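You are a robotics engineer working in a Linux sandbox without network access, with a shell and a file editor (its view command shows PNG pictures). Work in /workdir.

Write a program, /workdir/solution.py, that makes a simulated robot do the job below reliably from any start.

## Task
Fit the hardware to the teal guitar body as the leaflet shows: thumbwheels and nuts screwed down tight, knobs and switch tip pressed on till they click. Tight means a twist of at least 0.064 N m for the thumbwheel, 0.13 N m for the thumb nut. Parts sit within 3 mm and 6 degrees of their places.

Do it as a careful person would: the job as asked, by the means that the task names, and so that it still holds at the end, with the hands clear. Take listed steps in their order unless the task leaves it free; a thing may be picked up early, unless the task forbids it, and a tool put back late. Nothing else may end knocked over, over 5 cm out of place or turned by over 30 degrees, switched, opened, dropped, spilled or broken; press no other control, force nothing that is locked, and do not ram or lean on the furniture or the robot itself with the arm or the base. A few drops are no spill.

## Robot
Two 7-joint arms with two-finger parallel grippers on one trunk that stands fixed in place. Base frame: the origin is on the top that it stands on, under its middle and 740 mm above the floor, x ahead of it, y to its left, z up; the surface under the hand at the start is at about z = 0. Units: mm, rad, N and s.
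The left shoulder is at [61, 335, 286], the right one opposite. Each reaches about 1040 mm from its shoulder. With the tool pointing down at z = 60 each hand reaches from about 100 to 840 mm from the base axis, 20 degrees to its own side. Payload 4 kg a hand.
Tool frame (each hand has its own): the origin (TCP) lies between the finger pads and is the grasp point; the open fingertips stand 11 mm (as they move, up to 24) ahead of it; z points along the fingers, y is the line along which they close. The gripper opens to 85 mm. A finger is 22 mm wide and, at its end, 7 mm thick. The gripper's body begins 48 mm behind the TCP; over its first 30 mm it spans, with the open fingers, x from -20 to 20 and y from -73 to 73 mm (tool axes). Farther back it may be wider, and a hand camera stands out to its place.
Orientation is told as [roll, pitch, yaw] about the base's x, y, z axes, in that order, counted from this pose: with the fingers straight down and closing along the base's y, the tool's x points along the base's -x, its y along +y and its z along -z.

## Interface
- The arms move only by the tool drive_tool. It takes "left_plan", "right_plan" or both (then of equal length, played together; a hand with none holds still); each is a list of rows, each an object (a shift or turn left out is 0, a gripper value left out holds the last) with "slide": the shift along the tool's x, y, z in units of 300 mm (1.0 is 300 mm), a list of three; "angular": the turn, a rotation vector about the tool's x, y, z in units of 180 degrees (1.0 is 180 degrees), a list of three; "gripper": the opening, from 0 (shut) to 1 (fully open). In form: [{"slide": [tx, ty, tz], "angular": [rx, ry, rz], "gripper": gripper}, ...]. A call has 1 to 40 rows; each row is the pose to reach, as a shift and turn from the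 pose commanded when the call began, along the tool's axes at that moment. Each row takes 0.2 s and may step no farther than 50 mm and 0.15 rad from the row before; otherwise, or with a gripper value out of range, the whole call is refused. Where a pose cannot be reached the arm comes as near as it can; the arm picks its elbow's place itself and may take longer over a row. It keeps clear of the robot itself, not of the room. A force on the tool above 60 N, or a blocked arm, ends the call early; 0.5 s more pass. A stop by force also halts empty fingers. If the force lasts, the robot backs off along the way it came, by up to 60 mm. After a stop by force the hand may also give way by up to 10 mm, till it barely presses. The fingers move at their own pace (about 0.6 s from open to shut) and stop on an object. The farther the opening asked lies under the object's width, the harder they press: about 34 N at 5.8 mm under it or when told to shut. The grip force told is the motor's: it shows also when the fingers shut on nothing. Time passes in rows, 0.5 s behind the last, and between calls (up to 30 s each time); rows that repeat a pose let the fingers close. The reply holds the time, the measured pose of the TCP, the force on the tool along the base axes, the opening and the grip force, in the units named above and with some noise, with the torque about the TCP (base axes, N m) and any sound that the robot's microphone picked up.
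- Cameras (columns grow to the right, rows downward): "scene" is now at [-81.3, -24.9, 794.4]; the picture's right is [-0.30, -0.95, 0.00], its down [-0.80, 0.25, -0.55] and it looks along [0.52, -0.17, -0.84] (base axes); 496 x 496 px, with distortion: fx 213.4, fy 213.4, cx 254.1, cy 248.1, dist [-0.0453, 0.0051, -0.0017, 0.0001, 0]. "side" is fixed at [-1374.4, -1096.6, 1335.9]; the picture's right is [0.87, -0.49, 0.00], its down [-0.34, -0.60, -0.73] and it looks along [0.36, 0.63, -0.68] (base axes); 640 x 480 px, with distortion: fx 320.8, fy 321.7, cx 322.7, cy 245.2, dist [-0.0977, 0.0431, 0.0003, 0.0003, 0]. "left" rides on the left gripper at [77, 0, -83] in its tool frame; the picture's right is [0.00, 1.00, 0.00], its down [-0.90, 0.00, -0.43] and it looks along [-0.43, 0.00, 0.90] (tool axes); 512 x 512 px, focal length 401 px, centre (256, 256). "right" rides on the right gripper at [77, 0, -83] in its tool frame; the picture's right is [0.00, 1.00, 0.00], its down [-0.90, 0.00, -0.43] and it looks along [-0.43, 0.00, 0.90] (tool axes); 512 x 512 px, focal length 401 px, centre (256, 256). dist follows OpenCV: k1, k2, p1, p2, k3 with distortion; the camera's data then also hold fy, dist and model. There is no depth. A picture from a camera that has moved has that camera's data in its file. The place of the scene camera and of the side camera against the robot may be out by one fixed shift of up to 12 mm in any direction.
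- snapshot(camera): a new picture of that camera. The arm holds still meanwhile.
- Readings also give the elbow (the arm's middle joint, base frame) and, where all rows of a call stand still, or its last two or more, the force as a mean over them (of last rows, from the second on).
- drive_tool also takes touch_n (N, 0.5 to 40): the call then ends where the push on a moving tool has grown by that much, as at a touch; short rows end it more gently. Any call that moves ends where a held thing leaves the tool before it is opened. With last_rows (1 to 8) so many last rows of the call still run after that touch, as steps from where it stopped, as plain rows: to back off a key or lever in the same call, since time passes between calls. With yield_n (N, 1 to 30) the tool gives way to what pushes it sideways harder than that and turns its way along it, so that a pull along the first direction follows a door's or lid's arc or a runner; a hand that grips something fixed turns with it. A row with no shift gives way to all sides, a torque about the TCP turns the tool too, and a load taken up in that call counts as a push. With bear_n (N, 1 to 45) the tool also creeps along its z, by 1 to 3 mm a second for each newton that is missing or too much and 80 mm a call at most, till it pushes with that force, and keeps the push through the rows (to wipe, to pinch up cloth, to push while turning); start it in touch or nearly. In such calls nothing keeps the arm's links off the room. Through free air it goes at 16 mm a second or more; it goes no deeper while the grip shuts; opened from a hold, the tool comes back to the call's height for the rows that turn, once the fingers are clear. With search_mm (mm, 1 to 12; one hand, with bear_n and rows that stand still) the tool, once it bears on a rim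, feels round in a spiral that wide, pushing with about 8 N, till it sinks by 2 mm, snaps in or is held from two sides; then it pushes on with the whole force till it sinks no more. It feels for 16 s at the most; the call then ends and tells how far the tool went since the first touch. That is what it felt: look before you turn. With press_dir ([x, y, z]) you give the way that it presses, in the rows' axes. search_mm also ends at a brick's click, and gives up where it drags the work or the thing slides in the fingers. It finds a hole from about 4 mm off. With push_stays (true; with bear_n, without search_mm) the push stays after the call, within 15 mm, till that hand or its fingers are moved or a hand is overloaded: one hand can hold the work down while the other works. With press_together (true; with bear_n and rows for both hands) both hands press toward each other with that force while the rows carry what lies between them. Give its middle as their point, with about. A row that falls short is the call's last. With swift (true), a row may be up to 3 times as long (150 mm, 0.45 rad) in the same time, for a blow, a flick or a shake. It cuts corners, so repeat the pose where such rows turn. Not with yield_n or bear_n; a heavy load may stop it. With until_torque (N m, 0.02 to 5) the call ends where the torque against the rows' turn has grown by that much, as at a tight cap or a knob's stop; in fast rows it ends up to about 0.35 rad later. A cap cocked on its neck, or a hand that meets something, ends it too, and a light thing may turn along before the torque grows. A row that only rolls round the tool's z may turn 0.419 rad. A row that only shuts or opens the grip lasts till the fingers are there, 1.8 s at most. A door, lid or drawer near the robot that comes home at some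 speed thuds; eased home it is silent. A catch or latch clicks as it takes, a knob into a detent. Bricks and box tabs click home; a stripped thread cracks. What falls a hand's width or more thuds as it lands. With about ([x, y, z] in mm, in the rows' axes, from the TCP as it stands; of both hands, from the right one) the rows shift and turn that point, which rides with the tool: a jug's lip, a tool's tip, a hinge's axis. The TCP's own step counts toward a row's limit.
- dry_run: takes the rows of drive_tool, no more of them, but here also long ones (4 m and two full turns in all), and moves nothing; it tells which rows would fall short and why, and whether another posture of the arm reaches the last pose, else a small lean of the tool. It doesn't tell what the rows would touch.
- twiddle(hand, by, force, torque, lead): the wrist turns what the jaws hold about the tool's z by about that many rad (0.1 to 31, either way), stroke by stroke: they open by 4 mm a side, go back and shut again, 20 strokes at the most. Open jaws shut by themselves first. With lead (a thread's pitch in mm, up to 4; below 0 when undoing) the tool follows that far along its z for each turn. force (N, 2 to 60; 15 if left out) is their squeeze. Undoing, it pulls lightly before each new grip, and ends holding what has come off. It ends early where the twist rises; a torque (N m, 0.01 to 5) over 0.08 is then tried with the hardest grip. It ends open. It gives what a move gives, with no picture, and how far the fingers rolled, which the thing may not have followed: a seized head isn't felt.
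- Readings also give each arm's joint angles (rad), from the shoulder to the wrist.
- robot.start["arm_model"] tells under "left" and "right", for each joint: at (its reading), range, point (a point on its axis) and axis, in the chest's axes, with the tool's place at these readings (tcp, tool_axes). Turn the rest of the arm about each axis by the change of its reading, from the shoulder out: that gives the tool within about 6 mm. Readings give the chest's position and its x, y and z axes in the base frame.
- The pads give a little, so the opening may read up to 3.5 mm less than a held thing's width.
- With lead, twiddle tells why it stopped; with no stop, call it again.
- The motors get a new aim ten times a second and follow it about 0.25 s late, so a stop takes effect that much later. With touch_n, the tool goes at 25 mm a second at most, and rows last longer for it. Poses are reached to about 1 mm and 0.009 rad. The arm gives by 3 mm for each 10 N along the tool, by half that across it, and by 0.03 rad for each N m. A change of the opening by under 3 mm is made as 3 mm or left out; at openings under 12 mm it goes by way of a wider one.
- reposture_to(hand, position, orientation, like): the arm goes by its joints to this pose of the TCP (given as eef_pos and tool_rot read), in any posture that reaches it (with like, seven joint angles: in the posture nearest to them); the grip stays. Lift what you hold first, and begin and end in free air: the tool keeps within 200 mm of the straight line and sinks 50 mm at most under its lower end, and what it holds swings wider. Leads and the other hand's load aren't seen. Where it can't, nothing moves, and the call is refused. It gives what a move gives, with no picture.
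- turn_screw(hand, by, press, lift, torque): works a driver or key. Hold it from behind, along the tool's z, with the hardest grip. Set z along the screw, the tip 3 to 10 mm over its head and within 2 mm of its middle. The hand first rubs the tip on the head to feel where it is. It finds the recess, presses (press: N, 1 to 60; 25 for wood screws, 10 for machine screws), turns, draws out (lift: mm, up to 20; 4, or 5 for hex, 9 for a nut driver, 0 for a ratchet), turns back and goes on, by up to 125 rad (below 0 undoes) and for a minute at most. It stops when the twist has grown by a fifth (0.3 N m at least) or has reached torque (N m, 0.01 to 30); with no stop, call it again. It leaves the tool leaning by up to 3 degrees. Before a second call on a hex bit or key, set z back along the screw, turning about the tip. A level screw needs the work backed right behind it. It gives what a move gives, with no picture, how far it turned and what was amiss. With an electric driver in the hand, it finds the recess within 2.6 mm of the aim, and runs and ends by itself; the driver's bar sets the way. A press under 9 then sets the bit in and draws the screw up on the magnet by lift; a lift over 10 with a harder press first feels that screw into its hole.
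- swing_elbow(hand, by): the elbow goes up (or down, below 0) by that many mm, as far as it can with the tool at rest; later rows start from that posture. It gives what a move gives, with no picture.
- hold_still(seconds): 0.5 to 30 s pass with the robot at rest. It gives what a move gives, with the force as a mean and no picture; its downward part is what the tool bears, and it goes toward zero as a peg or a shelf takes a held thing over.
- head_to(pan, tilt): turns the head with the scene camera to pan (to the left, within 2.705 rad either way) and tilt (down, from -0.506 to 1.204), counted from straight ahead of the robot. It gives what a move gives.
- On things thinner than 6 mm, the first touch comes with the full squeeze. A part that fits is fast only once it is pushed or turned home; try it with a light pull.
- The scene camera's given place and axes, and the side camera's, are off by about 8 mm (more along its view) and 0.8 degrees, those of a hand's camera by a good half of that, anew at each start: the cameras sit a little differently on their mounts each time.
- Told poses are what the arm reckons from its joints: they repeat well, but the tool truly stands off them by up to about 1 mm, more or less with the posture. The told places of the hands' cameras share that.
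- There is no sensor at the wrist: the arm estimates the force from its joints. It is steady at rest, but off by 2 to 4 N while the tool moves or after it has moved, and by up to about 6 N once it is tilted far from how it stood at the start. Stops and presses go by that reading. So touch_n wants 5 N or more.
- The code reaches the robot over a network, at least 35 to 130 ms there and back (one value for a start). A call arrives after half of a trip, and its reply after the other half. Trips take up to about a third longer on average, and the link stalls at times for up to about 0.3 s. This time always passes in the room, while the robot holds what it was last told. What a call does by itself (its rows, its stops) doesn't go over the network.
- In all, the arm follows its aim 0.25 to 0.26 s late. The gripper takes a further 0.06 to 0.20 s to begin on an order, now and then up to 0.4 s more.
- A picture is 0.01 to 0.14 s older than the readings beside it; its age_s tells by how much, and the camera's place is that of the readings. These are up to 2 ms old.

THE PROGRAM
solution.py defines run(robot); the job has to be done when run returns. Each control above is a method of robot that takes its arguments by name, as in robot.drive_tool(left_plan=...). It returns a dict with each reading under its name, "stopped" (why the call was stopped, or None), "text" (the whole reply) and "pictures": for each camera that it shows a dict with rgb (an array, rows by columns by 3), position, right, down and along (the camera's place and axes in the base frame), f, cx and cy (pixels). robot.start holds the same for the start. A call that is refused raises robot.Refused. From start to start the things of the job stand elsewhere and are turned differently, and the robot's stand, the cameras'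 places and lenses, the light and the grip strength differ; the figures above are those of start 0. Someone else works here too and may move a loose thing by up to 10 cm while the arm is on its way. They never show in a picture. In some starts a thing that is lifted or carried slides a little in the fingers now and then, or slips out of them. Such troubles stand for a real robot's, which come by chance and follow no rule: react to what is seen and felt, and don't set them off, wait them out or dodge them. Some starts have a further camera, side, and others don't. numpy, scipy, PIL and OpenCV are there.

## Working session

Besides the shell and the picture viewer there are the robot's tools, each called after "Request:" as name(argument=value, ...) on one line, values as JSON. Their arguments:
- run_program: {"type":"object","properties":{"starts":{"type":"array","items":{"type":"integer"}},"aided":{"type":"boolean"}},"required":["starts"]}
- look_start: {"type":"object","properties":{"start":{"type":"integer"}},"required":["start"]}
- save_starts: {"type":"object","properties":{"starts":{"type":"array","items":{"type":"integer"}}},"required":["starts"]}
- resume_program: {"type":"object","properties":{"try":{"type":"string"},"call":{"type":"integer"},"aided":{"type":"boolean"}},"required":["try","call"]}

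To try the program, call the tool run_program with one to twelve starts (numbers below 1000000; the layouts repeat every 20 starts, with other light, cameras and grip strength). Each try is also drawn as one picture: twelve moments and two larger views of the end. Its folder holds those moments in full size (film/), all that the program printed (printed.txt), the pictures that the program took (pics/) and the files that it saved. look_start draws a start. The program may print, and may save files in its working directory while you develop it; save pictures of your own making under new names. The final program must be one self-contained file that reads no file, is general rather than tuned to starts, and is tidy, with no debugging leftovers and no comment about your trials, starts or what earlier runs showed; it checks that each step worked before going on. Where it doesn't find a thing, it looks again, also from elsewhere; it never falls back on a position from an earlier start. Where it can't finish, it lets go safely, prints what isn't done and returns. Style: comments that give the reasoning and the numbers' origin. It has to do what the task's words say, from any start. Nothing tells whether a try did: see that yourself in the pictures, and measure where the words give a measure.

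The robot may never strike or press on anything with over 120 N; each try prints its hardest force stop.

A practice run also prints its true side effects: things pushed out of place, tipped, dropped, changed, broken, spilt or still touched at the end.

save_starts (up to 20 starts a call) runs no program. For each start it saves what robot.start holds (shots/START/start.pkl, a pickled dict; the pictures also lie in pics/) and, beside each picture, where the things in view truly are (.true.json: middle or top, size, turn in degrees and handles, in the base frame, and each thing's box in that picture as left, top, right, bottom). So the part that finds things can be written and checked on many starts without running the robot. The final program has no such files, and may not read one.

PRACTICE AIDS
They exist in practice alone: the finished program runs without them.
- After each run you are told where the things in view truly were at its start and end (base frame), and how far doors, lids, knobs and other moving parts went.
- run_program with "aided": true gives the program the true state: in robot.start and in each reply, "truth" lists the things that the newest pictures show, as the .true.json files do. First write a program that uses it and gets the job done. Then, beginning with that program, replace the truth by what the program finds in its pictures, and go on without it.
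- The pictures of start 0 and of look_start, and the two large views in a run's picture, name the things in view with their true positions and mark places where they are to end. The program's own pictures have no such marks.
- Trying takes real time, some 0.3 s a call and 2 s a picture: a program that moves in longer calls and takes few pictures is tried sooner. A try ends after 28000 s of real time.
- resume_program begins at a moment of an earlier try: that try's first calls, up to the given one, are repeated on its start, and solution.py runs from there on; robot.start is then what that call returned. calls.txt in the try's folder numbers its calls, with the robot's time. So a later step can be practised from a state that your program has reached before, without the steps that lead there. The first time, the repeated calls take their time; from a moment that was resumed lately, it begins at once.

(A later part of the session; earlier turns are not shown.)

```bash
cd /workdir; cat src/h_find.py; cat dev/case.sh; ls; ls dev
```

```text
# ---------------------------------------------------------------- the table and what stands on it

BENCH_HALF = 640.0      # parts are laid out up to 520 mm along from the body, and may be moved by 100 mm


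def ground_kinds(view, points):
    """For each point, whether the picture shows mat, wood or the teal body there."""
    pixels = view.project(points)
    tones = view.tones(sample(cv2.blur(view.rgb, (3, 3)), pixels))
    return np.array([within(tones, MAT) > 0.6, within(tones, WOOD) > 0.6, tones[..., 1] < -0.15]) & view.shows(pixels)


def shaped(mask, operation, size):
    """A morphological operation with a disc that is size cells wide."""
    disc = cv2.getStructuringElement(cv2.MORPH_ELLIPSE, (size, size))
    return cv2.morphologyEx(mask.astype(np.uint8), operation, disc) > 0


class Room:
    """The room above the table. Whatever a camera has looked through onto bare ground is free;
    the rest is taken as filled, up to a little over the leaflet's 265 mm."""
    CELL, LEVELS = 6, 47

    def __init__(self, views, body, prisms, earlier=None):
        self.grid = grid = earlier.grid if earlier else Grid((-120, body.p[1] - 800), (900, body.p[1] + 800), self.CELL)
        ground = grid.at(MAT_TOP / 2)
        mat, wood, _ = np.sum([ground_kinds(view, ground) for view in views], 0)
        shown = np.sum([view.shows(view.project(ground)) for view in views], 0)
        outline = body.apply(lifted(OUTLINE, 0))
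        guitar = shaped(grid.fill(outline), cv2.MORPH_DILATE, 7)
        # Dark grey is mat only if it joins the ground round the body: shade looks just the same.
        pieces, _ = ndimage.label(shaped((2 * mat > shown) | guitar, cv2.MORPH_OPEN, 7))
        on_mat = (pieces == grid.lookup(pieces.astype(np.float32), body.p[None])[0]) & (2 * mat > shown)
        self.mat = cv2.boxPoints(cv2.minAreaRect(grid.xy[on_mat].astype(np.float32)))
        self.on_mat = grid.fill(self.mat)
        table = hull(np.vstack([grid.xy[shaped(wood > 0, cv2.MORPH_OPEN, 5)], self.mat]))
        self.wall = table[:, 0].max()
        clear, blocked = sum(self.carve(view, outline, prisms) for view in views)
        levels = np.arange(self.LEVELS, dtype=np.int16)[:, None, None] * self.CELL
        heights = np.where(clear > 0, levels, self.LEVELS * self.CELL).min(0)
        # Other kits stand beyond the mat's ends. Their glass valves let the ground show, but not their caps.
        along, ends = body.local(ground)[..., 0], body.local(lifted(self.mat, 0))[:, 0]
        beyond = (along < ends.min()) | (along > ends.max())
        caps = (clear == 0) & (blocked > 1) & (np.roll(clear, -2, 0) > 0) & (levels < 120) & beyond
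        # More pictures let more rays through the glass, so caps that have once been seen are kept.
        self.caps = np.maximum((caps * (levels + self.CELL)).max(0), earlier.caps if earlier else 0)
        heights = np.maximum(heights, self.caps)
        # The body, the parts and the robot's own feet, which stand before x = 130, have exact shapes instead.
        tall = (heights > 30) & ((grid.fill(table) > 0) | (abs(along) > BENCH_HALF))
        tall &= (ground[..., 0] > 130) & (grid.fill(outline) == 0)
        tall = shaped(tall, cv2.MORPH_OPEN, 3)
        # Their wooden holder passes for table too, so they get a low, wide foot.
        foot = tall | shaped(tall, cv2.MORPH_DILATE, 5) & beyond
        self.heights = np.where(tall, heights, 30 * foot)
        # The distance to the nearest filled cell, up to 16 cells: first within each level, then across them.
        space = np.dstack([np.minimum(ndimage.distance_transform_edt(self.heights <= z), 16).astype(np.float32)
                           for z in np.arange(self.LEVELS + 17) * self.CELL])
        self.space = np.sqrt(ndimage.grey_erosion(space ** 2, structure=-span(16)[None, None] ** 2)) * self.CELL
        level = (self.on_mat == 1) & (mat > 0), (self.on_mat == 0) & (wood > 0) & (ground[..., 0] > 130)
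        self.flat = sum(ndimage.distance_transform_edt(ndimage.binary_fill_holes(area) & ~foot & (self.on_mat == 1 - k))
                        for k, area in enumerate(level)) * self.CELL

    def bare(self, view, grid):
        mat, wood, _ = ground_kinds(view, grid.at(MAT_TOP / 2))
        return wood | mat & (grid.fill(self.mat) > 0)

    def carve(self, view, outline, prisms):
        """For each level and cell, whether this camera looks past it at the ground, and whether at something else."""
        grid, eye = self.grid, view.camera.p
        fine = Grid(grid.low, grid.xy[-1, -1], 3)

        def cast(xy, z):
            return eye[:2] + (xy[..., :2] - eye[:2]) * eye[2] / max(eye[2] - z, 1)

        parts = fine.fill(*(hull(np.vstack([prism.polygon, cast(prism.polygon, prism.top)])) for prism in prisms))
        guitar = shaped(fine.fill(outline, cast(outline, BODY_TOP)), cv2.MORPH_DILATE, 5)
        shown = view.shows(view.project(fine.at(0)))
        strange = shown & ~(self.bare(view, fine) | guitar & ground_kinds(view, fine.at(0))[2])
        # Glass and print have gaps that pass for ground: specks go, then gaps are closed and a margin is added.
        strange = shaped(strange & ~shaped(parts, cv2.MORPH_DILATE, 5), cv2.MORPH_OPEN, 3)
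        strange = shaped(shaped(strange, cv2.MORPH_CLOSE, 13), cv2.MORPH_DILATE, 3)
        verdict = (shaped(shown, cv2.MORPH_ERODE, 5) * (1 + strange)).astype(np.uint8)
        verdicts = np.array([sample(verdict, fine.pixels(cast(grid.xy, z)), cv2.INTER_NEAREST, cv2.BORDER_CONSTANT)
                             * (z < eye[2] - 40) for z in range(0, self.LEVELS * self.CELL, self.CELL)])
        return np.array([verdicts == 1, verdicts == 2], np.uint8)

    def floor(self, point):
        return MAT_TOP * float(self.grid.lookup(self.on_mat, np.array([point]))[0])

    def gaps(self, centres, radii):
        cells = (centres - [*self.grid.low, 0]) / self.CELL
        space = ndimage.map_coordinates(self.space, np.moveaxis(cells, -1, 0), order=1, mode='nearest')
        return np.minimum(space - self.CELL / 2, self.wall - centres[..., 0]) - radii


# ---------------------------------------------------------------- finding parts

def propose(field, grid, posture):
    """Where the edges in a field of directions run like the posture's, as (score, place, yaw)."""
    shrink = 2 if posture.kind.radius > 20 else 1
    field = cv2.resize(field, None, fx=1 / shrink, fy=1 / shrink, interpolation=cv2.INTER_AREA)
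    (rows, columns, _), half = field.shape, math.ceil(60 / shrink)
    # The field's rows run along x, so an edge at the angle a to x has the doubled angle pi - 2a there.
    agreement = [np.pad(cv2.transform(field, 100 * np.array([[-math.cos(a), math.sin(a)]])).astype(np.int16), half)
                 for a in np.arange(16) * math.pi / 8]
    yaws = np.arange(0, posture.period or 0.01, math.pi / (20 * shrink))
    sums = np.zeros((len(yaws), rows, columns), np.int16)
    for total, yaw in zip(sums, yaws):
        edges = posture.edges.moved(upright((0, 0, 0), yaw))
        bins = np.round(np.arctan2(edges.tangents[:, 1], edges.tangents[:, 0]) * 16 / math.pi).astype(int) % 16
        for direction, (i, j) in zip(bins, np.round(edges.points[:, :2] / shrink).astype(int) + half):
            total += agreement[direction][i:i + rows, j:j + columns]
    best = sums.max(0) / (100 * len(posture.edges.points))
    peaks = np.argwhere((best >= cv2.dilate(best, np.ones((9, 9)))) & (best > (0.3 if posture.period else 0.45)))
    return [(best[i, j], grid.low + shrink * np.array([i, j]) + (shrink - 1) / 2, yaws[sums[:, i, j].argmax()])
            for i, j in peaks]


def shows_marks(view, kind, frame):
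    """Whether the face that is up has the kind's poles or saddles: steel on the black pickup, else gold."""
    marks, face = (view.tones(np.median(view.colours(view.project(frame.apply(points))), 0))
                   for points in (lifted(kind.marks, kind.height), kind.standing.face))
    lighter, warmer, _ = marks - face
    return lighter > 0.15 if kind is BLACK_PICKUP else warmer > 0.2


def paint_fits(view, posture, frame):
    """0 to 1: whether the picture has the part's colours there."""
    kind = posture.kind
    colours = view.colours(view.project(frame.apply(posture.face)))
    tones = view.tones(np.median(colours, 0))
    fit = within(tones, (BLACK[0], STEEL[1]) if kind in PICKUPS else kind.paint)
    # Under a lamp's glare gold turns as white as steel; such a picture tells little.
    if np.median(colours[:, 1]) > 235 and kind.paint in (STEEL, GOLD):
        fit = max(fit, 0.8)
    if kind is TIP:
        # Where there is hardly any blue, only red over green tells orange (0.31 to 0.66) from gold (up to 0.32).
        fit *= np.clip((tones[1] / 2 - tones[2] - 0.25) / 0.1, 0, 1)
    if kind in PICKUPS and posture is kind.standing:
        # Black shines like steel, so the poles tell the two apart.
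        fit *= shows_marks(view, BLACK_PICKUP, frame) == (kind is BLACK_PICKUP)
    if len(kind.marks) and posture is kind.inverted:
        fit *= not shows_marks(view, kind, frame)
    return float(fit)


def sightings(view, postures, room, anywhere):
    """What may be parts in these postures, each given with its floor's height, as (score, posture, frame)."""
    grid, fields = view.footprint(), {}
    grounds = room.bare(view, grid).astype(np.uint8), ground_kinds(view, grid.at(BODY_TOP))[2].astype(np.uint8)
    for posture, foot in postures:
        bare = grounds[int(foot > BODY_TOP / 2)]
        z = 4 * round((foot + posture.height) / 4)
        if z not in fields:
            pixels = view.project(grid.at(z))
            # Wood grain stays under 2.5 levels a mm.
            fields[z] = directions(view.colours(pixels), 0.8, 2.5) * view.shows(pixels)[..., None]
        for _, place, yaw in sorted(propose(fields[z], grid, posture), key=lambda p: -p[0])[:25]:
            frame = upright([*place, foot], yaw)
            # Parts lie on bare ground, unlike their pictures on the leaflet and the knobs of other things.
            free = min(1.0, max(grid.lookup(bare, frame.apply(posture.around)).mean() / 0.5, 0.8 * anywhere))
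            if free * paint_fits(view, posture, frame) > 0.4:
                frame, match = locate([view], posture.kind.edges.moved(posture.offset), frame,
                                      [1, 1, 0, 0, 0, 0.05 * bool(posture.period)])
                yield match[0] * free * paint_fits(view, posture, frame), posture, frame


def search(views, postures, room, anywhere):
    """Join the sightings of several pictures to parts, as (score, part), the best first."""
    groups = []
    for number, view in enumerate(views):
        for score, posture, frame in sorted(sightings(view, postures, room, anywhere), key=lambda s: -s[0]):
            group = next((g for g in groups if g[0] is posture and np.linalg.norm(g[1].p - frame.p) < 8), None)
            if group is None:
                groups.append([posture, frame, {number: score}])
            else:
                if score > max(group[2].values()):
                    group[1] = frame
                group[2].setdefault(number, score)
    found = []
    for posture, frame, scores in groups:
        # A part may be hidden in the other pictures, but a second sighting makes it surer.
        best, second = sorted([*scores.values(), 0], reverse=True)[:2]
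        found.append((0.75 * best + 0.25 * max(second, best / 2), Part(posture.kind, frame @ posture.offset)))
    return sorted(found, key=lambda item: -item[0])
#!/bin/bash
# case.sh RUN_START kind [lines] [width]: the log from the first drop of that kind
awk -v k="=== DROP $2" 'index($0,k){p=1} p' /workdir/runs/$1/log.txt | grep -v -E "dry run|touch_n|by way of|swing_elbow|--- |TROUBLE the .* dropped|held |body off| above | eased " | head -n ${3:-20} | cut -c1-${4:-170}
dev
pics
runs
shots
solution.py
src
start0
ba0.npy
ba0.py
ba1.npy
ba1.py
base.py
bodies.pkl
build.sh
cal.pkl
cam.py
case.sh
dry.pkl
ds.py
e1.py
e2.py
e22a.py
e22b.py
e22c.py
e22d.py
e22e.py
e3.py
e4.py
e5.py
e6.py
e7.py
e8.py
ed.py
ex1.py
ex2.py
ex3.py
ex4.py
ex5.py
ex6.py
ex7.py
ex8.py
find.pkl
flip23.txt
lay.json
lg.sh
maps.py
mont.py
outl.npy
outline.py
p1.py
p2.py
p3.py
p4.py
p5.py
p6.py
parts0.py
posts0.py
posts1.py
pp.py
prop.pkl
rv.py
sim.py
sim2.py
sim22.txt
sim23.txt
solution_019.py
src_014
src_016
src_019
src_020
src_022
stat.py
stat2.py
survey_main.py
t1.py
t10.py
t11.py
t12.py
t2.py
t3.py
t4.py
t5.py
t6.py
t7.py
t8.py
t9.py
t_c.py
t_cal.py
t_cal2.py
t_case.py
t_dry.py
t_dry2.py
t_f.py
t_fall.py
t_find.py
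t_find2.py
t_flat.py
t_flip.py
t_g.py
t_gd.py
t_h.py
t_hand.py
t_hand2.py
t_inv.py
t_k.py
t_knob.py
t_knob2.py
t_knob3.py
t_knob4.py
t_lean.py
t_m.py
t_map.py
t_near.py
t_o.py
t_o2.py
t_opt.py
t_pin.py
t_plan.py
t_prop.py
t_prop2.py
t_r.py
t_rest.py
t_rest2.py
t_roam.py
t_room.py
t_s.py
t_show.py
t_tip.py
t_tip2.py
t_twin.py
t_twin2.py
t_v.py
t_why.py
t_why2.py
t_x.py
tail.py
truth.pkl
v
```

```bash
cd /workdir; dev/case.sh 023_start84 "switch ring" 45 200; echo ------; dev/case.sh 023_start99 "switch ring" 40 200; ls runs/023_start84 | head; cat dev/t_c.py dev/t_v.py
```

```text
  1105 #106 === DROP switch ring row 3 at [ 488.34 -490.77  103.88] now [ 438.9 -384.1  103.6]
  1119 #108 seek switch ring [(0.17, 698.0, -254.0, 2.0, 0), (0.14, 705.0, -254.0, -20.0, 31), (0.13, 726.0, -229.0, -12.0, 26)]
  1139 #112 seek switch ring [(0.05, 698.0, -253.0, 2.0, 0), (0.05, 713.0, -234.0, 2.0, 0), (0.04, 711.0, -242.0, 14.0, 0)]
  1164 #116 seek switch ring [(0.01, 713.0, -234.0, 2.0, 0), (0.0, 663.0, -249.0, 3.0, 0), (0.0, 698.0, -253.0, 3.0, 0)]
  1188 #120 seek switch ring [(0.07, 679.0, -269.0, 54.0, 90), (0.01, 713.0, -234.0, 2.0, 0), (0.0, 698.0, -253.0, 3.0, 0)]
  1222 #124 seek switch ring [(0.38, 130.0, 255.0, 2.0, 0), (0.35, 382.0, 426.0, 15.0, 0), (0.29, 377.0, 431.0, 3.0, 0)]
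  1244 #128 seek switch ring [(0.45, 135.0, 263.0, 8.0, 19), (0.42, 132.0, 257.0, 3.0, 0), (0.35, 382.0, 425.0, 16.0, 0)]
  1244 #128 found switch ring [382.1  425.18  13.5 ] 0.0   0.35
  1250 #128    truth {'name': 'pickup ring', 'centre': [349.0, -185.0, 50.0], 'yaw': -90.0, 'tilt': 0, 'foot_top_z': [46.0, 54.0]}
  1250 #128    truth {'name': 'pickup ring', 'centre': [350.0, -88.0, 50.0], 'yaw': 90.0, 'tilt': 0, 'foot_top_z': [46.0, 54.0]}
  1250 #128    truth {'name': 'switch ring', 'centre': [420.0, -384.0, 17.0], 'yaw': 126.0, 'tilt': 90, 'foot_top_z': [-4.0, 39.0]}
  1291 #135       wider [ 6.11 -4.27 -8.57] [-0. -0.  0.] [0.3 0. ] [0.35 0.16]
  1291 #135 loose switch ring at [392.72 418.16   7.77] off [10.62 -7.02 -5.73] 0.0 match 0.25 paint 1.0
  1302 #137 seek switch ring [(0.4, 377.0, 409.0, 15.0, 0), (0.39, 370.0, 411.0, 2.0, 0), (0.35, 216.0, 407.0, 2.0, 0)]
  1322 #141 seek switch ring [(0.2, 249.0, 384.0, 2.0, 0), (0.12, 344.0, 401.0, 38.0, 17), (0.1, 281.0, 401.0, 40.0, 49)]
  1346 #145 seek switch ring [(0.12, 409.0, 401.0, 37.0, 16), (0.12, 404.0, 394.0, 15.0, 0), (0.12, 412.0, 398.0, 44.0, 22)]
  1378 #149 seek switch ring [(0.13, 404.0, 395.0, 15.0, 0), (0.11, 411.0, 399.0, 42.0, 18), (0.09, 346.0, 401.0, 38.0, 18)]
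  1421 #153 seek switch ring [(0.17, 664.0, -250.0, 2.0, 0), (0.14, 404.0, 395.0, 15.0, 0), (0.12, 411.0, 399.0, 39.0, 25)]
  1454 #157 seek switch ring [(0.45, 419.0, -384.0, 15.0, 39), (0.36, 419.0, -384.0, 14.0, 0), (0.35, 420.0, -383.0, 11.0, 31)]
  1454 #157 found switch ring [ 419.28 -383.99   13.65] -0.0   0.45
  1466 #157    truth {'name': 'pickup ring', 'centre': [349.0, -185.0, 50.0], 'yaw': -90.0, 'tilt': 0, 'foot_top_z': [46.0, 54.0]}
  1466 #157    truth {'name': 'pickup ring', 'centre': [350.0, -88.0, 50.0], 'yaw': 90.0, 'tilt': 0, 'foot_top_z': [46.0, 54.0]}
  1466 #157    truth {'name': 'switch ring', 'centre': [420.0, -384.0, 17.0], 'yaw': 126.0, 'tilt': 90, 'foot_top_z': [-4.0, 39.0]}
  1466 #157 TROUBLE no hand had room to take a switch ring
  1468 #157 move switch ring right cost 2.56 w 33.28 lean -0.68 from [ 419.28 -383.99   13.65] to [ 408.   -359.55    2.  ]
  1483 #159 loose switch ring at [ 421.81 -381.28   14.06] off [2.43 2.76 0.38] 0.04 match 0.43 paint 0.26
  1496 #161 seek switch ring [(0.3, 497.0, -510.0, 2.0, 0), (0.0, 434.0, -239.0, 49.0, 0), (-0.1, 432.0, -233.0, 24.0, 34)]
  1517 #165 seek switch ring [(0.38, 497.0, -510.0, 3.0, 0), (0.0, 434.0, -239.0, 49.0, 0), (-0.03, 495.0, -504.0, 14.0, 0)]
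  1541 #169 seek switch ring [(0.37, 497.0, -510.0, 4.0, 0), (0.18, 495.0, -504.0, 15.0, 0), (0.12, 665.0, -251.0, 3.0, 0)]
  1564 #173 seek switch ring [(0.36, 497.0, -510.0, 5.0, 0), (0.04, 664.0, -251.0, 3.0, 0), (0.0, 434.0, -239.0, 49.0, 0)]
  1595 #177 seek switch ring [(0.36, 497.0, -510.0, 5.0, 0), (0.27, 375.0, 425.0, 14.0, 0), (0.26, 370.0, 430.0, 2.0, 0)]
  1626 #181 seek switch ring [(0.36, 497.0, -510.0, 5.0, 0), (0.28, 375.0, 425.0, 14.0, 0), (0.26, 370.0, 430.0, 3.0, 0)]
  1626 #181 found switch ring [ 497.03 -509.53    3.5 ] 0.0   0.36
  1632 #181    truth {'name': 'pickup ring', 'centre': [349.0, -185.0, 50.0], 'yaw': -90.0, 'tilt': 0, 'foot_top_z': [46.0, 54.0]}
  1632 #181    truth {'name': 'pickup ring', 'centre': [350.0, -88.0, 50.0], 'yaw': 90.0, 'tilt': 0, 'foot_top_z': [46.0, 54.0]}
  1632 #181    truth {'name': 'switch ring', 'centre': [420.0, -384.0, 17.0], 'yaw': 126.0, 'tilt': 90, 'foot_top_z': [-4.0, 39.0]}
  1632 #181 move switch ring right cost 1.55 w 33.28 lean 0.0 from [ 497.03 -509.53    3.5 ] to [ 433.29 -239.3    47.29]
  1651 #183 loose switch ring at [ 492.22 -503.      4.77] off [-4.81  6.53  1.27] 0.0 match 0.34 paint 0.0
  1663 #185 seek switch ring [(0.0, 433.0, -239.0, 49.0, 0)]
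  1682 #189 seek switch ring [(0.0, 434.0, -239.0, 49.0, 0), (-0.1, 431.0, -239.0, 50.0, 26)]
  1711 #193 seek switch ring [(0.0, 433.0, -238.0, 49.0, 0), (-0.1, 434.0, -239.0, 50.0, 27)]
  1736 #197 seek switch ring [(0.0, 433.0, -239.0, 50.0, 0), (-0.1, 434.0, -240.0, 53.0, 32)]
  1766 #201 seek switch ring [(0.26, 383.0, 423.0, 21.0, 53), (0.24, 370.0, 429.0, 2.0, 0), (0.24, 383.0, 427.0, 15.0, 0)]
  1790 #205 seek switch ring [(0.3, 250.0, 303.0, 9.0, 0), (0.27, 383.0, 427.0, 15.0, 0), (0.27, 384.0, 423.0, 23.0, 56)]
  1796 #205    truth {'name': 'pickup ring', 'centre': [349.0, -185.0, 50.0], 'yaw': -90.0, 'tilt': 0, 'foot_top_z': [46.0, 54.0]}
------
  1279 #122 === DROP switch ring row 2 at [ 407.2  -331.4   100.68] now [ 384.1 -259.8  100.8]
  1292 #124 seek switch ring [(0.61, 407.0, -331.0, 15.0, 0), (0.53, 407.0, -331.0, 18.0, 13), (0.52, 407.0, -331.0, 18.0, 12)]
  1292 #124 found switch ring [ 406.54 -331.2    15.5 ] 0.0   0.61
  1295 #124    truth {'name': 'pickup ring', 'centre': [299.0, 62.0, 50.0], 'yaw': 90.0, 'tilt': 0, 'foot_top_z': [46.0, 54.0]}
  1295 #124    truth {'name': 'pickup ring', 'centre': [298.0, -35.0, 50.0], 'yaw': -90.0, 'tilt': 0, 'foot_top_z': [46.0, 54.0]}
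  1295 #124    truth {'name': 'switch ring', 'centre': [407.0, -331.0, 16.0], 'yaw': -92.0, 'tilt': 0, 'foot_top_z': [14.0, 17.0]}
  1295 #124 move switch ring right cost 0.9 w 33.28 lean 0.0 from [ 406.54 -331.2    15.5 ] to [383.79 -87.39  44.53]
  1311 #126 loose switch ring at [ 406.22 -331.1    15.47] off [-0.33  0.1  -0.03] -0.0 match 0.72 paint 1.0
  1315 #126 down -0.35 [ 0.28 -0.3  -0.35] lift 3.1
  1318 #126 shut 32.8 of 33.28 moved [ 0.28 -0.3  -0.35] lift 3.2
  1325 #126 === DROP switch ring row 4 at [ 394.94 -295.49  100.45] now [ 360.3 -187.1  100.8]
  1340 #128 seek switch ring [(0.44, 326.0, -329.0, 14.0, 37), (0.44, 325.0, -330.0, 13.0, 36), (0.44, 412.0, -336.0, 15.0, 0)]
  1361 #132 seek switch ring [(0.39, 413.0, -335.0, 15.0, 0), (0.38, 326.0, -328.0, 12.0, 29), (0.38, 326.0, -328.0, 13.0, 29)]
  1388 #136 seek switch ring [(0.38, 413.0, -335.0, 16.0, 0), (0.37, 327.0, -324.0, 16.0, 0), (0.37, 326.0, -329.0, 11.0, 29)]
  1421 #140 seek switch ring [(0.38, 326.0, -328.0, 12.0, 30), (0.38, 327.0, -325.0, 16.0, 0), (0.38, 326.0, -328.0, 11.0, 28)]
  1464 #144 seek switch ring [(0.39, 326.0, -329.0, 12.0, 34), (0.38, 326.0, -329.0, 12.0, 33), (0.38, 326.0, -329.0, 12.0, 33)]
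  1499 #148 seek switch ring [(0.39, 326.0, -329.0, 12.0, 33), (0.39, 326.0, -329.0, 12.0, 32), (0.39, 326.0, -329.0, 12.0, 33)]
  1499 #148 found switch ring [ 325.96 -328.78   12.34] 0.16   0.39
  1513 #148    truth {'name': 'pickup ring', 'centre': [299.0, 62.0, 50.0], 'yaw': 90.0, 'tilt': 0, 'foot_top_z': [46.0, 54.0]}
  1513 #148    truth {'name': 'pickup ring', 'centre': [298.0, -35.0, 50.0], 'yaw': -90.0, 'tilt': 0, 'foot_top_z': [46.0, 54.0]}
  1513 #148    truth {'name': 'switch ring', 'centre': [327.0, -326.0, 17.0], 'yaw': 3.0, 'tilt': 90, 'foot_top_z': [-4.0, 39.0]}
  1513 #148 move switch ring right cost 2.52 w 33.28 lean -0.73 from [ 325.96 -328.78   12.34] to [ 324.   -198.21    2.  ]
  1540 #150       wider [-0.15 -0.78  3.63] [-7.62 18.   13.41] [0.28 0.48] [0.26 0.7 ]
  1540 #150 loose switch ring at [ 325.94 -324.64   16.44] off [-0.64  3.76  4.33] 0.28 match 0.48 paint 1.0
  1551 #152 seek switch ring [(0.0, 384.0, -87.0, 46.0, 0)]
  1571 #156 seek switch ring [(0.47, 327.0, -326.0, 17.0, 36), (0.47, 327.0, -326.0, 17.0, 35), (0.45, 327.0, -326.0, 17.0, 34)]
  1600 #160 seek switch ring [(0.4, 326.0, -324.0, 15.0, 0), (0.35, 324.0, -331.0, 4.0, 0), (0.35, 326.0, -325.0, 15.0, 0)]
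  1626 #164 seek switch ring [(0.36, 323.0, -331.0, 4.0, 0), (0.35, 326.0, -324.0, 15.0, 0), (0.35, 326.0, -324.0, 15.0, 0)]
  1662 #168 seek switch ring [(0.37, 323.0, -332.0, 4.0, 0), (0.34, 326.0, -325.0, 16.0, 0), (0.34, 326.0, -325.0, 16.0, 0)]
  1694 #172 seek switch ring [(0.37, 323.0, -332.0, 4.0, 0), (0.35, 326.0, -325.0, 16.0, 0), (0.35, 326.0, -325.0, 16.0, 0)]
  1694 #172 found switch ring [ 322.65 -331.78    3.5 ] 0.0   0.37
  1704 #172    truth {'name': 'pickup ring', 'centre': [299.0, 62.0, 50.0], 'yaw': 90.0, 'tilt': 0, 'foot_top_z': [46.0, 54.0]}
  1704 #172    truth {'name': 'pickup ring', 'centre': [298.0, -35.0, 50.0], 'yaw': -90.0, 'tilt': 0, 'foot_top_z': [46.0, 54.0]}
  1704 #172    truth {'name': 'switch ring', 'centre': [327.0, -326.0, 17.0], 'yaw': 3.0, 'tilt': 90, 'foot_top_z': [-4.0, 39.0]}
  1704 #172 move switch ring left cost 1.88 w 33.28 lean 0.0 from [ 322.65 -331.78    3.5 ] to [383.79 -87.39  44.53]
  1721 #174       wider [-0.26  7.77  2.78] [-0. -0.  0.] [0.18 0.09] [0.15 0.46]
  1721 #174 loose switch ring at [ 325.35 -318.21    3.69] off [ 2.7  13.58  0.19] 0.0 match 0.3 paint 1.0
  1744 #176 seek switch ring [(0.0, 383.0, -87.0, 46.0, 0)]
  1765 #180 seek switch ring [(0.26, 326.0, -324.0, 14.0, 0), (0.18, 321.0, -318.0, 3.0, 0), (0.15, 327.0, -328.0, 18.0, 29)]
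  1797 #184 seek switch ring [(0.28, 326.0, -323.0, 14.0, 0), (0.18, 322.0, -318.0, 4.0, 0), (0.15, 327.0, -328.0, 18.0, 32)]
calls.txt
film
film.png
fits.pkl
log.txt
pics
printed.txt
solution.py
state.pkl
steps.pkl
"""t_c.py run:n:k ...: plain zoomed crops of logged fits."""
import sys; sys.path.insert(0,'/workdir/dev')
from rv import *
ims=[]; runs={}
for a in sys.argv[1:]:
    r,last,*w=a.split(':'); r=r if '_' in r else os.environ.get('RUN','020')+'_start'+r; R=runs.setdefault(r,None) or Run(r); runs[r]=R
    f=[f for f in R.fits if f[0][-1]==int(last)][-1]; pose=Pose(f[1],f[2]); k=KINDS[f[3]]
    for n in ([f[0][int(w[0])]] if w else f[0]):
        v=R[n]; h=int(1.15*401*(k.radius+5)/np.linalg.norm(v.camera.p-pose.p))
        im=cv2.resize(crop(v,pose.apply(UP*k.height/2),h,max(2,400//h),[],.8),(380,380),interpolation=cv2.INTER_AREA); cv2.putText(im,r[-2:]+' #%d'%n,(280,16),0,.5,(0,255,255),1); ims.append(im)
w=min(4,len(ims)); ims+=[ims[0]*0]*(-len(ims)%w)
cv2.imwrite('/workdir/dev/v/m.png',np.vstack([np.hstack(ims[k:k+w]) for k in range(0,len(ims),w)]))
import sys; sys.path.insert(0,'/workdir/dev')
from rv import *
R=Run(sys.argv[1]); ns=[int(a) for a in sys.argv[2:]]
ims=[]
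for n in ns:
    v=R[n]; im=(255*(v.rgb[...,::-1]/255)**.75).astype(np.uint8).copy(); cv2.putText(im,f'#{n} {v.meta["arm"]} {v.tool.p.round()}',(3,14),0,0.5,(0,255,255),1); ims.append(im)
w=min(4,len(ims)); ims+=[ims[0]*0]*(-len(ims)%w)
im=np.vstack([np.hstack(ims[k:k+w]) for k in range(0,len(ims),w)])
if w==4: im=cv2.resize(im,None,fx=.8,fy=.8,interpolation=cv2.INTER_AREA)
cv2.imwrite('/workdir/dev/v/m.png',im)
```

```bash
cd /workdir; grep -n "DROP\|TROUBLE\|Stopped" runs/023_start81/log.txt | cut -c1-200 | tail -30; cat dev/tail.py
```

```text
39:   320 #38 === DROP bridge pickup row 12 at [ 361.96 -194.62  111.3 ] now [ 351.7 -147.9  111.8]
40:   320 #38 TROUBLE the right arm was stopped on its way: dropped
78:   470 #53 === DROP neck pickup row 10 at [ 307.42 -222.8   139.72] now [ 319.9 -138.5  140.2]
79:   470 #53 TROUBLE the right arm was stopped on its way: dropped
104:   570 #63 === DROP pickup ring row 7 at [ 432.09 -400.33  146.8 ] now [ 371.5 -347.6  146.3]
105:   570 #63 TROUBLE the right arm was stopped on its way: dropped
124:   651 #70 === DROP pickup ring row 13 at [ 438.46 -280.49  147.06] now [ 421.1 -208.7  146.9]
125:   651 #70 TROUBLE the right arm was stopped on its way: dropped
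151:   762 #81 === DROP pickup ring row 7 at [ 305.36 -270.54  128.29] now [ 317.7 -149.7  127.6]
152:   762 #81 TROUBLE the right arm was stopped on its way: dropped
160:   819 #90 TROUBLE no hand had room to take a pickup ring
163:   865 #97 TROUBLE no hand had room to take a pickup ring
166:   910 #104 TROUBLE no hand had room to take a pickup ring
169:   957 #111 TROUBLE no hand had room to take a pickup ring
172:  1007 #118 TROUBLE no hand had room to take a pickup ring
175:  1054 #125 TROUBLE no hand had room to take a pickup ring
178:  1106 #132 TROUBLE no hand had room to take a pickup ring
181:  1154 #139 TROUBLE no hand had room to take a pickup ring
184:  1205 #146 TROUBLE no hand had room to take a pickup ring
187:  1256 #153 TROUBLE no hand had room to take a pickup ring
190:  1308 #160 TROUBLE no hand had room to take a pickup ring
209:  1344 #162 === DROP pickguard row 1 at [ 421.6 -434.4   98.2] now [ 401.8 -400.3  105. ]
210:  1344 #162 TROUBLE the right arm was stopped on its way: dropped
219:  1391 #166 === DROP pickguard row 7 at [ 340.72 -295.97  105.47] now [ 284.7 -202.   103.9]
220:  1391 #166 TROUBLE the right arm was stopped on its way: dropped
252:  1538 #179 === DROP switch ring row 2 at [ 400.8  -562.5   103.96] now [ 397.1 -488.2  103.3]
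253:  1538 #179 TROUBLE the right arm was stopped on its way: dropped
264:  1583 #183 === DROP switch ring row 1 at [ 399.4  -563.5    97.18] now [ 397.2 -526.5  103.4]
265:  1583 #183 TROUBLE the right arm was stopped on its way: dropped


import pickle, time, traceback
np.set_printoptions(suppress=True, linewidth=220, precision=2)
cv2.setNumThreads(1)
class Cut(BaseException): pass
_CUT = []; _LOG = []; _T = [0.0]; _N = [0]; _VIEWS = []; _FITS = []
def log(*a):
    if not _LOG: _LOG.append(open('log.txt', 'w'))
    print(f'{_T[0]:6.0f} #{_N[0]}', *[round(float(x), 2) if isinstance(x, (float, np.floating)) else x for x in a], file=_LOG[0], flush=True)
def log_call(arm, control, args):
    r = arm.reply; _T[0] = r['time']
    if _T[0] > globals().get('CUT', 4800) and not _CUT: _CUT.append(1); raise Cut('time is up')
    extra = [l for l in r['text'].split('\n') if l and not re.match(r'(time|left_|right_|chest|head pan|stops so far|(left|right) joints allow)', l)]
    if r['stopped'] or extra: log('      ', control, {k: v for k, v in args.items() if not k.endswith('plan')}, '->', r['stopped'], '|', ' / '.join(extra)[:260])
def log_view(arm, view):
    _N[0] += 1
    _VIEWS.append(dict(n=_N[0], arm=arm.name, jpg=cv2.imencode('.png', view.rgb.astype(np.uint8))[1] if False else None, told=(view.told.p, view.told.R), focal=view.focal, centre=view.centre, mount=arm.mount, grey=arm.grey, tool=(view.tool.p, view.tool.R), w=arm.width, t=_T[0],
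        load=arm.load and arm.load.kind.name, held=arm.load and (arm.held.p, arm.held.R)))
    view.n = _N[0]
    with open('views.pkl', 'ab') as f: pickle.dump(_VIEWS[-1], f)
def log_fit(views, edges, pose):
    with open('fits.pkl', 'ab') as f: pickle.dump(([v.n for v in views], pose.p, pose.R, edges.name), f)
def log_state(b):
    pickle.dump(dict(body=(b.body.p, b.body.R), parts=[(p.kind.name, p.pose.p, p.pose.R) for p in b.parts], heights=b.room.heights, mat=b.room.mat, mounts=[a.mount for a in b.arms], greys=[a.grey for a in b.arms]), open('state.pkl', 'wb'))
def log_step(b, kind, seat):
    log('---', kind.name, seat.p)
    P = lambda p: p and (p.p, p.R)
    part = lambda p: dict(kind=p.kind.name, pose=P(p.pose), ends_known=p.ends_known, fast=p.fast, misses=p.misses, tries=p.tries, seat=P(p.seat), home=p.home and p.kind.seats.index(p.home))
    with open('steps.pkl', 'ab') as f: pickle.dump(dict(n=_N[0], t=_T[0], kind=kind.name, seat=kind.seats.index(seat), body=P(b.body), parts=[part(p) for p in b.parts], phantoms=[part(p) for p in b.phantoms],
        failures=[(b.arms.index(a), P(p)) for a, p in b.failures], plank=[(p.polygon, p.top) for p in b.rest], overviews=[v.n for v in b.overviews],
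        arms=[dict(reply={k: v for k, v in a.reply.items() if k != 'pictures'}, aim=P(a.aim), parked=a.parked, load=a.load and b.parts.index(a.load), held=P(a.held), holding=a.holding) for a in b.arms]), f)
def run(robot):
    fitter = Fitter(robot)
    try:
        fitter.survey()
        gave = 0
        for kind in globals().get('only', lambda f: LEAFLET_ORDER)(fitter):
            for seat in kind.seats:
                try:
                    if gave < 4: fitter.fit(kind, seat)
                except Exception as trouble:
                    gave += 1
                    print('gave up', trouble); log('GAVE UP', traceback.format_exc()); fitter.finish()
    except (Exception, Cut) as trouble: print('Stopped', trouble); log('STOP', traceback.format_exc())
    try: fitter.finish()
    except Exception: log(traceback.format_exc()); print(traceback.format_exc()[-400:])
    import resource; log('END cpu', time.process_time(), 'MB', resource.getrusage(0).ru_maxrss // 1024)

def drill(f, kind, how, rng):
    """Dev only: let a part fall, or mislead the program about which way up it is; then let it stand the part up again."""
    seat = kind.seats[0]
    log('=== drill', kind.name, how)
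    for _ in range(4):
        loose = [p for p in f.parts if p.kind is kind and p.seat is None]
        move = f.next_move(loose[0], seat)
        if how == 'lie':
            loose[0].swap_ends(); move = f.next_move(loose[0], seat); marks, kind.marks = kind.marks, np.zeros((0, 2)); edges = kind.edges
            kind.edges = edges + edges.moved(kind.inverted.offset)[len(solid(kind.outline, 0, kind.height).points):]
            try: ok = f.take(move)
            finally:
                kind.marks, kind.edges = marks, edges
                if not move.arm.load: loose[0].swap_ends()
        else: ok = f.take(move)
        if ok: break
    arm = move.arm
    if how == 'lie': f.hand_over(arm)
    else:
        spots = f.free_spots(arm.load, arm.pose.p)[:8] if how != 'body' else [f.body.apply([rng.uniform(-120, 100), rng.uniform(-70, 70), 0]) for _ in range(8)]
        poses = [Pose(s + UP * rng.uniform(90, 130), tool_axes(rng.uniform(0, 6.28), rng.uniform(-.3, .6)) @ turn([rng.choice([-1, 1]) * rng.uniform(.7, 1.5), 0, 0])) for s in spots for _ in range(40)]
        poses = [p for p in poses if arm.strain(p) < 1 and f.clearance(arm, [p], arm.hand(), f.obstacles() + f.idle_arm(arm), 15)[0] > 0]
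        for p in poses:
            with contextlib.suppress(Trouble):
                f.go(arm, p); break
        arm.grip(arm.width + 25); arm.grip(0); arm.settle(); log('dropped at', arm.pose.p)
        f.recover(arm, False)
    done = []
    def insert(arm, seat):
        part = arm.load; f.set_aside(arm); log('drill done', kind.name, part.middle); print('drill done', kind.name, part.middle.round()); part.home = seat; done.append(part)
    def next_move(part, seat):
        return Fitter.next_move(f, part, seat)
    f.insert = insert
    keep = [p for p in f.parts if p.kind is kind and any(np.linalg.norm(o.middle - p.middle[:2]) < 3 for o in f.origins)]
    for p in keep: p.seat = f.body.inverse() @ p.pose
    try: f.fit(kind, seat)
    finally:
        del f.insert
        for p in done: p.home = None
        for p in keep: p.seat = None

def drills(f, plans):
    key = int(abs(f.robot.start['left_eef_pos'][0]) * 10 + abs(f.robot.start['right_eef_pos'][1]) * 1000)
    rng = np.random.default_rng(key)
    for kind, how in plans:
        try: drill(f, kind, how, rng)
        except Exception as trouble:
            print('drill failed', kind.name, trouble); log('DRILL FAILED', traceback.format_exc()); f.finish()
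    return []

def slippery(f, first_chance=1.0, later_chance=0.35, limit=800):
    """Dev only: open the fingers at a random row of a carry, as a slip would; give up a seat after limit seconds."""
    key = int(abs(f.robot.start['left_eef_pos'][0]) * 10 + abs(f.robot.start['right_eef_pos'][1]) * 1000)
    rng = np.random.default_rng(key); S = dict(seat=None, t=0, drops=0, armed=False)
    step, take = f.step_towards, f.take
    def step_towards(kind, seat):
        if S['seat'] is not seat: S.update(seat=seat, t=_T[0], drops=0)
        if _T[0] - S['t'] > limit: raise RuntimeError('too long: ' + kind.name)
        return step(kind, seat)
    def take_(move):
        ok = take(move)
        S['armed'] = ok and move.target.p[2] > 25 and S['drops'] < 2 and rng.random() < (later_chance if S['drops'] else first_chance)
        return ok
    f.step_towards, f.take = step_towards, take_
    for arm in f.arms:
        def drive(rows, opening=None, arm=arm, **o):
            if S['armed'] and arm.load is not None and len(rows) > 9 and not o:
                S['armed'] = False; S['drops'] += 1
                r = int(rng.integers(1, min(27, len(rows) - 4))); rows = rows[:r + 4]
                while arm.aim.gap(rows[-1])[1] > 2.8: rows = rows[:-1]; r = len(rows) - 4
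                plan = arm.plan(rows)
                for row in plan[arm.name + '_plan'][r:]: row['gripper'] = min(1.0, (arm.across + 14) / 85)
                arm.call('drive_tool', **plan); arm.settle(); arm.grip(0); arm.settle()
                log('=== DROP', arm.load.kind.name, 'row', r, 'at', rows[r].p, 'now', arm.pose.p)
                return 'dropped'
            return Arm.drive(arm, rows, opening, **o)
        arm.drive = drive
    seek = f.seek
    def seek_(kind, near=None):
        try: return seek(kind, near)
        finally:
            f.arms[0].settle()
            for t in f.arms[0].reply.get('truth') or []:
                if kind.name.split()[-1] in str(t.get('name')): log('   truth', str({k: v for k, v in t.items() if k not in ('box', 'handles', 'size')})[:160])
    f.seek = seek_
    return key

def halves(f):
    key = slippery(f)
    if np.random.default_rng(key + 1).random() < 0.42: return LEAFLET_ORDER[:5]
    things = f.things
    f.things = lambda but=None: things(but) + [Prism(f.body.apply(lifted(box(14, 88, -41), 0)), f.body.p[2] + 19, 0.7)]
    return LEAFLET_ORDER[5:]

def truth_of(f, arm, part):
    t = [t for t in f.robot.snapshot(camera=arm.name).get('truth') or [] if t['name'] == part.kind.name]
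    return min(t, key=lambda t: math.dist(t['centre'][:2], part.middle[:2])) if t else None

def drag_test(f):
    key = int(abs(f.robot.start['left_eef_pos'][0]) * 10 + abs(f.robot.start['right_eef_pos'][1]) * 1000)
    for n, kind in enumerate((SWITCH_RING, GUARD, TAILPIECE, VOLUME_KNOB)):
      try:
        part = first(p for p in f.parts if p.kind is kind)
        if kind.rest:
            spots = f.free_spots(part, part.middle)
            spots.sort(key=lambda s: (s[2] > 1) != (key + n) % 2)
            for _ in range(3):
                move = first(m for m in f.moves(part, [upright(s, y) for s in spots for y in (0, 1.57, 3.14, -1.57)]) if m.cost < 3.5)
                if f.take(move): break
            f.put_down(move.arm, move.target)
        for how, force in (('drag', 6), ('drag', 14), ('push', 0)):
            f.look_closely(part, np.arange(8) * math.pi / 4); f.ground(part)
            obstacles, best = f.obstacles(part), None
            for a in np.arange(12) * math.pi / 6:
                d = turn_z(a)[:, 0]
                pts = np.array([part.pose.apply(kind.corners) + s * d for s in (15, 30, 45)]) * [1, 1, 0] + UP * 4
                gap = min(o.gaps(pts, 0.1).min() for o in f.things(part) + [f.room] + ROBOT_FEET)
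                if any(f.room.floor(p) != f.room.floor(part.middle) for p in pts[-1]): gap -= 8
                back = 0 if how == 'drag' else ((part.middle - part.pose.apply(kind.corners)) @ d).max() + 17
                z = part.middle[2] + kind.height / 2 + 1.2 if how == 'drag' else part.frame.p[2] + 1.2
                poses = [tool_for(Hold(0, a + h, 0, *(part.middle - back * d)[:2], z), 0, -PAD_HALF) for h in (0, math.pi)]
                for arm in f.arms:
                    c = f.easiest(arm, poses, hand_balls(0), obstacles)
                    if c.pose is not None and arm.strain(c.pose.shifted(50 * d)) < 1.5 and (best is None or c.cost - min(gap, 12) < best[0]): best = c.cost - min(gap, 12), arm, c.pose, d, back
            _, arm, pose, d, back = best
            arm.grip(0); f.go(arm, pose.shifted(UP * 40), part); t0 = truth_of(f, arm, part)
            arm.approach(pose, (18, 6)); unloaded = arm.lift
            arm.feel(pose.shifted(-UP * 4))
            if how == 'push': arm.ease(unloaded); arm.slide(arm.aim.shifted(UP * 0.8))
            p0 = arm.pose.p
            rows = straight(arm.aim, arm.aim.shifted((40 + 6 * (how == 'push')) * d), 4)[1:]
            stopped = arm.drive(rows, bear_n=force) if how == 'drag' else arm.drive(rows, touch_n=12)
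            arm.settle(); F = arm.read('contact_force'); p1 = arm.pose.p
            arm.ease(unloaded); arm.slide(arm.aim.shifted(UP * 40)); t1 = truth_of(f, arm, part)
            moved = np.subtract(t1['centre'], t0['centre'])
            print(kind.name, how, force, 'floor', f.room.floor(part.middle), 'hand', (p1 - p0).round(1), 'part', moved, 'turn', t1['yaw'] - t0['yaw'], 'tilt', t1['tilt'], 'F', F, stopped)
            part.pose = upright(part.pose.p + moved * [1, 1, 0], math.radians(t1['yaw']))
      except Exception as e: print(kind.name, 'failed', repr(e)); log(traceback.format_exc())
    return []

def thirds(f):
    key = slippery(f, 1.0, 0.5, 700)
    pick = np.random.default_rng(key + 1).random()
    log('pick', pick)
    if pick < 0.25: return [WHEEL, BRIDGE, SPACER, TIP]
    things = f.things
    f.things = lambda but=None: things(but) + [Prism(f.body.apply(lifted(box(14, 88, -41), 0)), f.body.p[2] + 19, 0.7)]
    return LEAFLET_ORDER[5:10]
```

```bash
cd /workdir; python dev/t_c.py 023_start84:159 023_start99:150 023_start81:90 2>&1 | tail -3; sed -n 152,163p runs/023_start81/log.txt | cut -c1-220
```

```text
   762 #81 TROUBLE the right arm was stopped on its way: dropped
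   776 #83 seek pickup ring [(0.61, 315.0, -294.0, 24.0, 123), (0.33, 347.0, -109.0, 70.0, 90), (0.32, 522.0, -136.0, 28.0, 90)]
   776 #83 found pickup ring [ 314.82 -293.62   27.5 ] -1.63  inverted 0.61
   780 #83    truth {'name': 'pickup ring', 'centre': [311.0, -294.0, 24.0], 'yaw': -100.0, 'tilt': 56, 'foot_top_z': [2.0, 46.0]}
   780 #83    truth {'name': 'pickup ring', 'centre': [349.0, -87.0, 50.0], 'yaw': 90.0, 'tilt': 0, 'foot_top_z': [46.0, 54.0]}
   780 #83    truth {'name': 'switch ring', 'centre': [399.0, -563.0, 15.0], 'yaw': -99.0, 'tilt': 0, 'foot_top_z': [14.0, 17.0]}
   780 #83 --- pickup ring [97.  0.  0.]
   819 #90 loose pickup ring at [ 313.64 -293.6    25.06] off [-1.08  0.06 -2.36] -0.06 match 0.82 paint 1.0
   819 #90 TROUBLE no hand had room to take a pickup ring
   824 #90 --- pickup ring [97.  0.  0.]
   865 #97 loose pickup ring at [ 312.65 -294.21   23.67] off [-0.97 -0.61 -1.39] -0.05 match 0.87 paint 1.0
   865 #97 TROUBLE no hand had room to take a pickup ring
```

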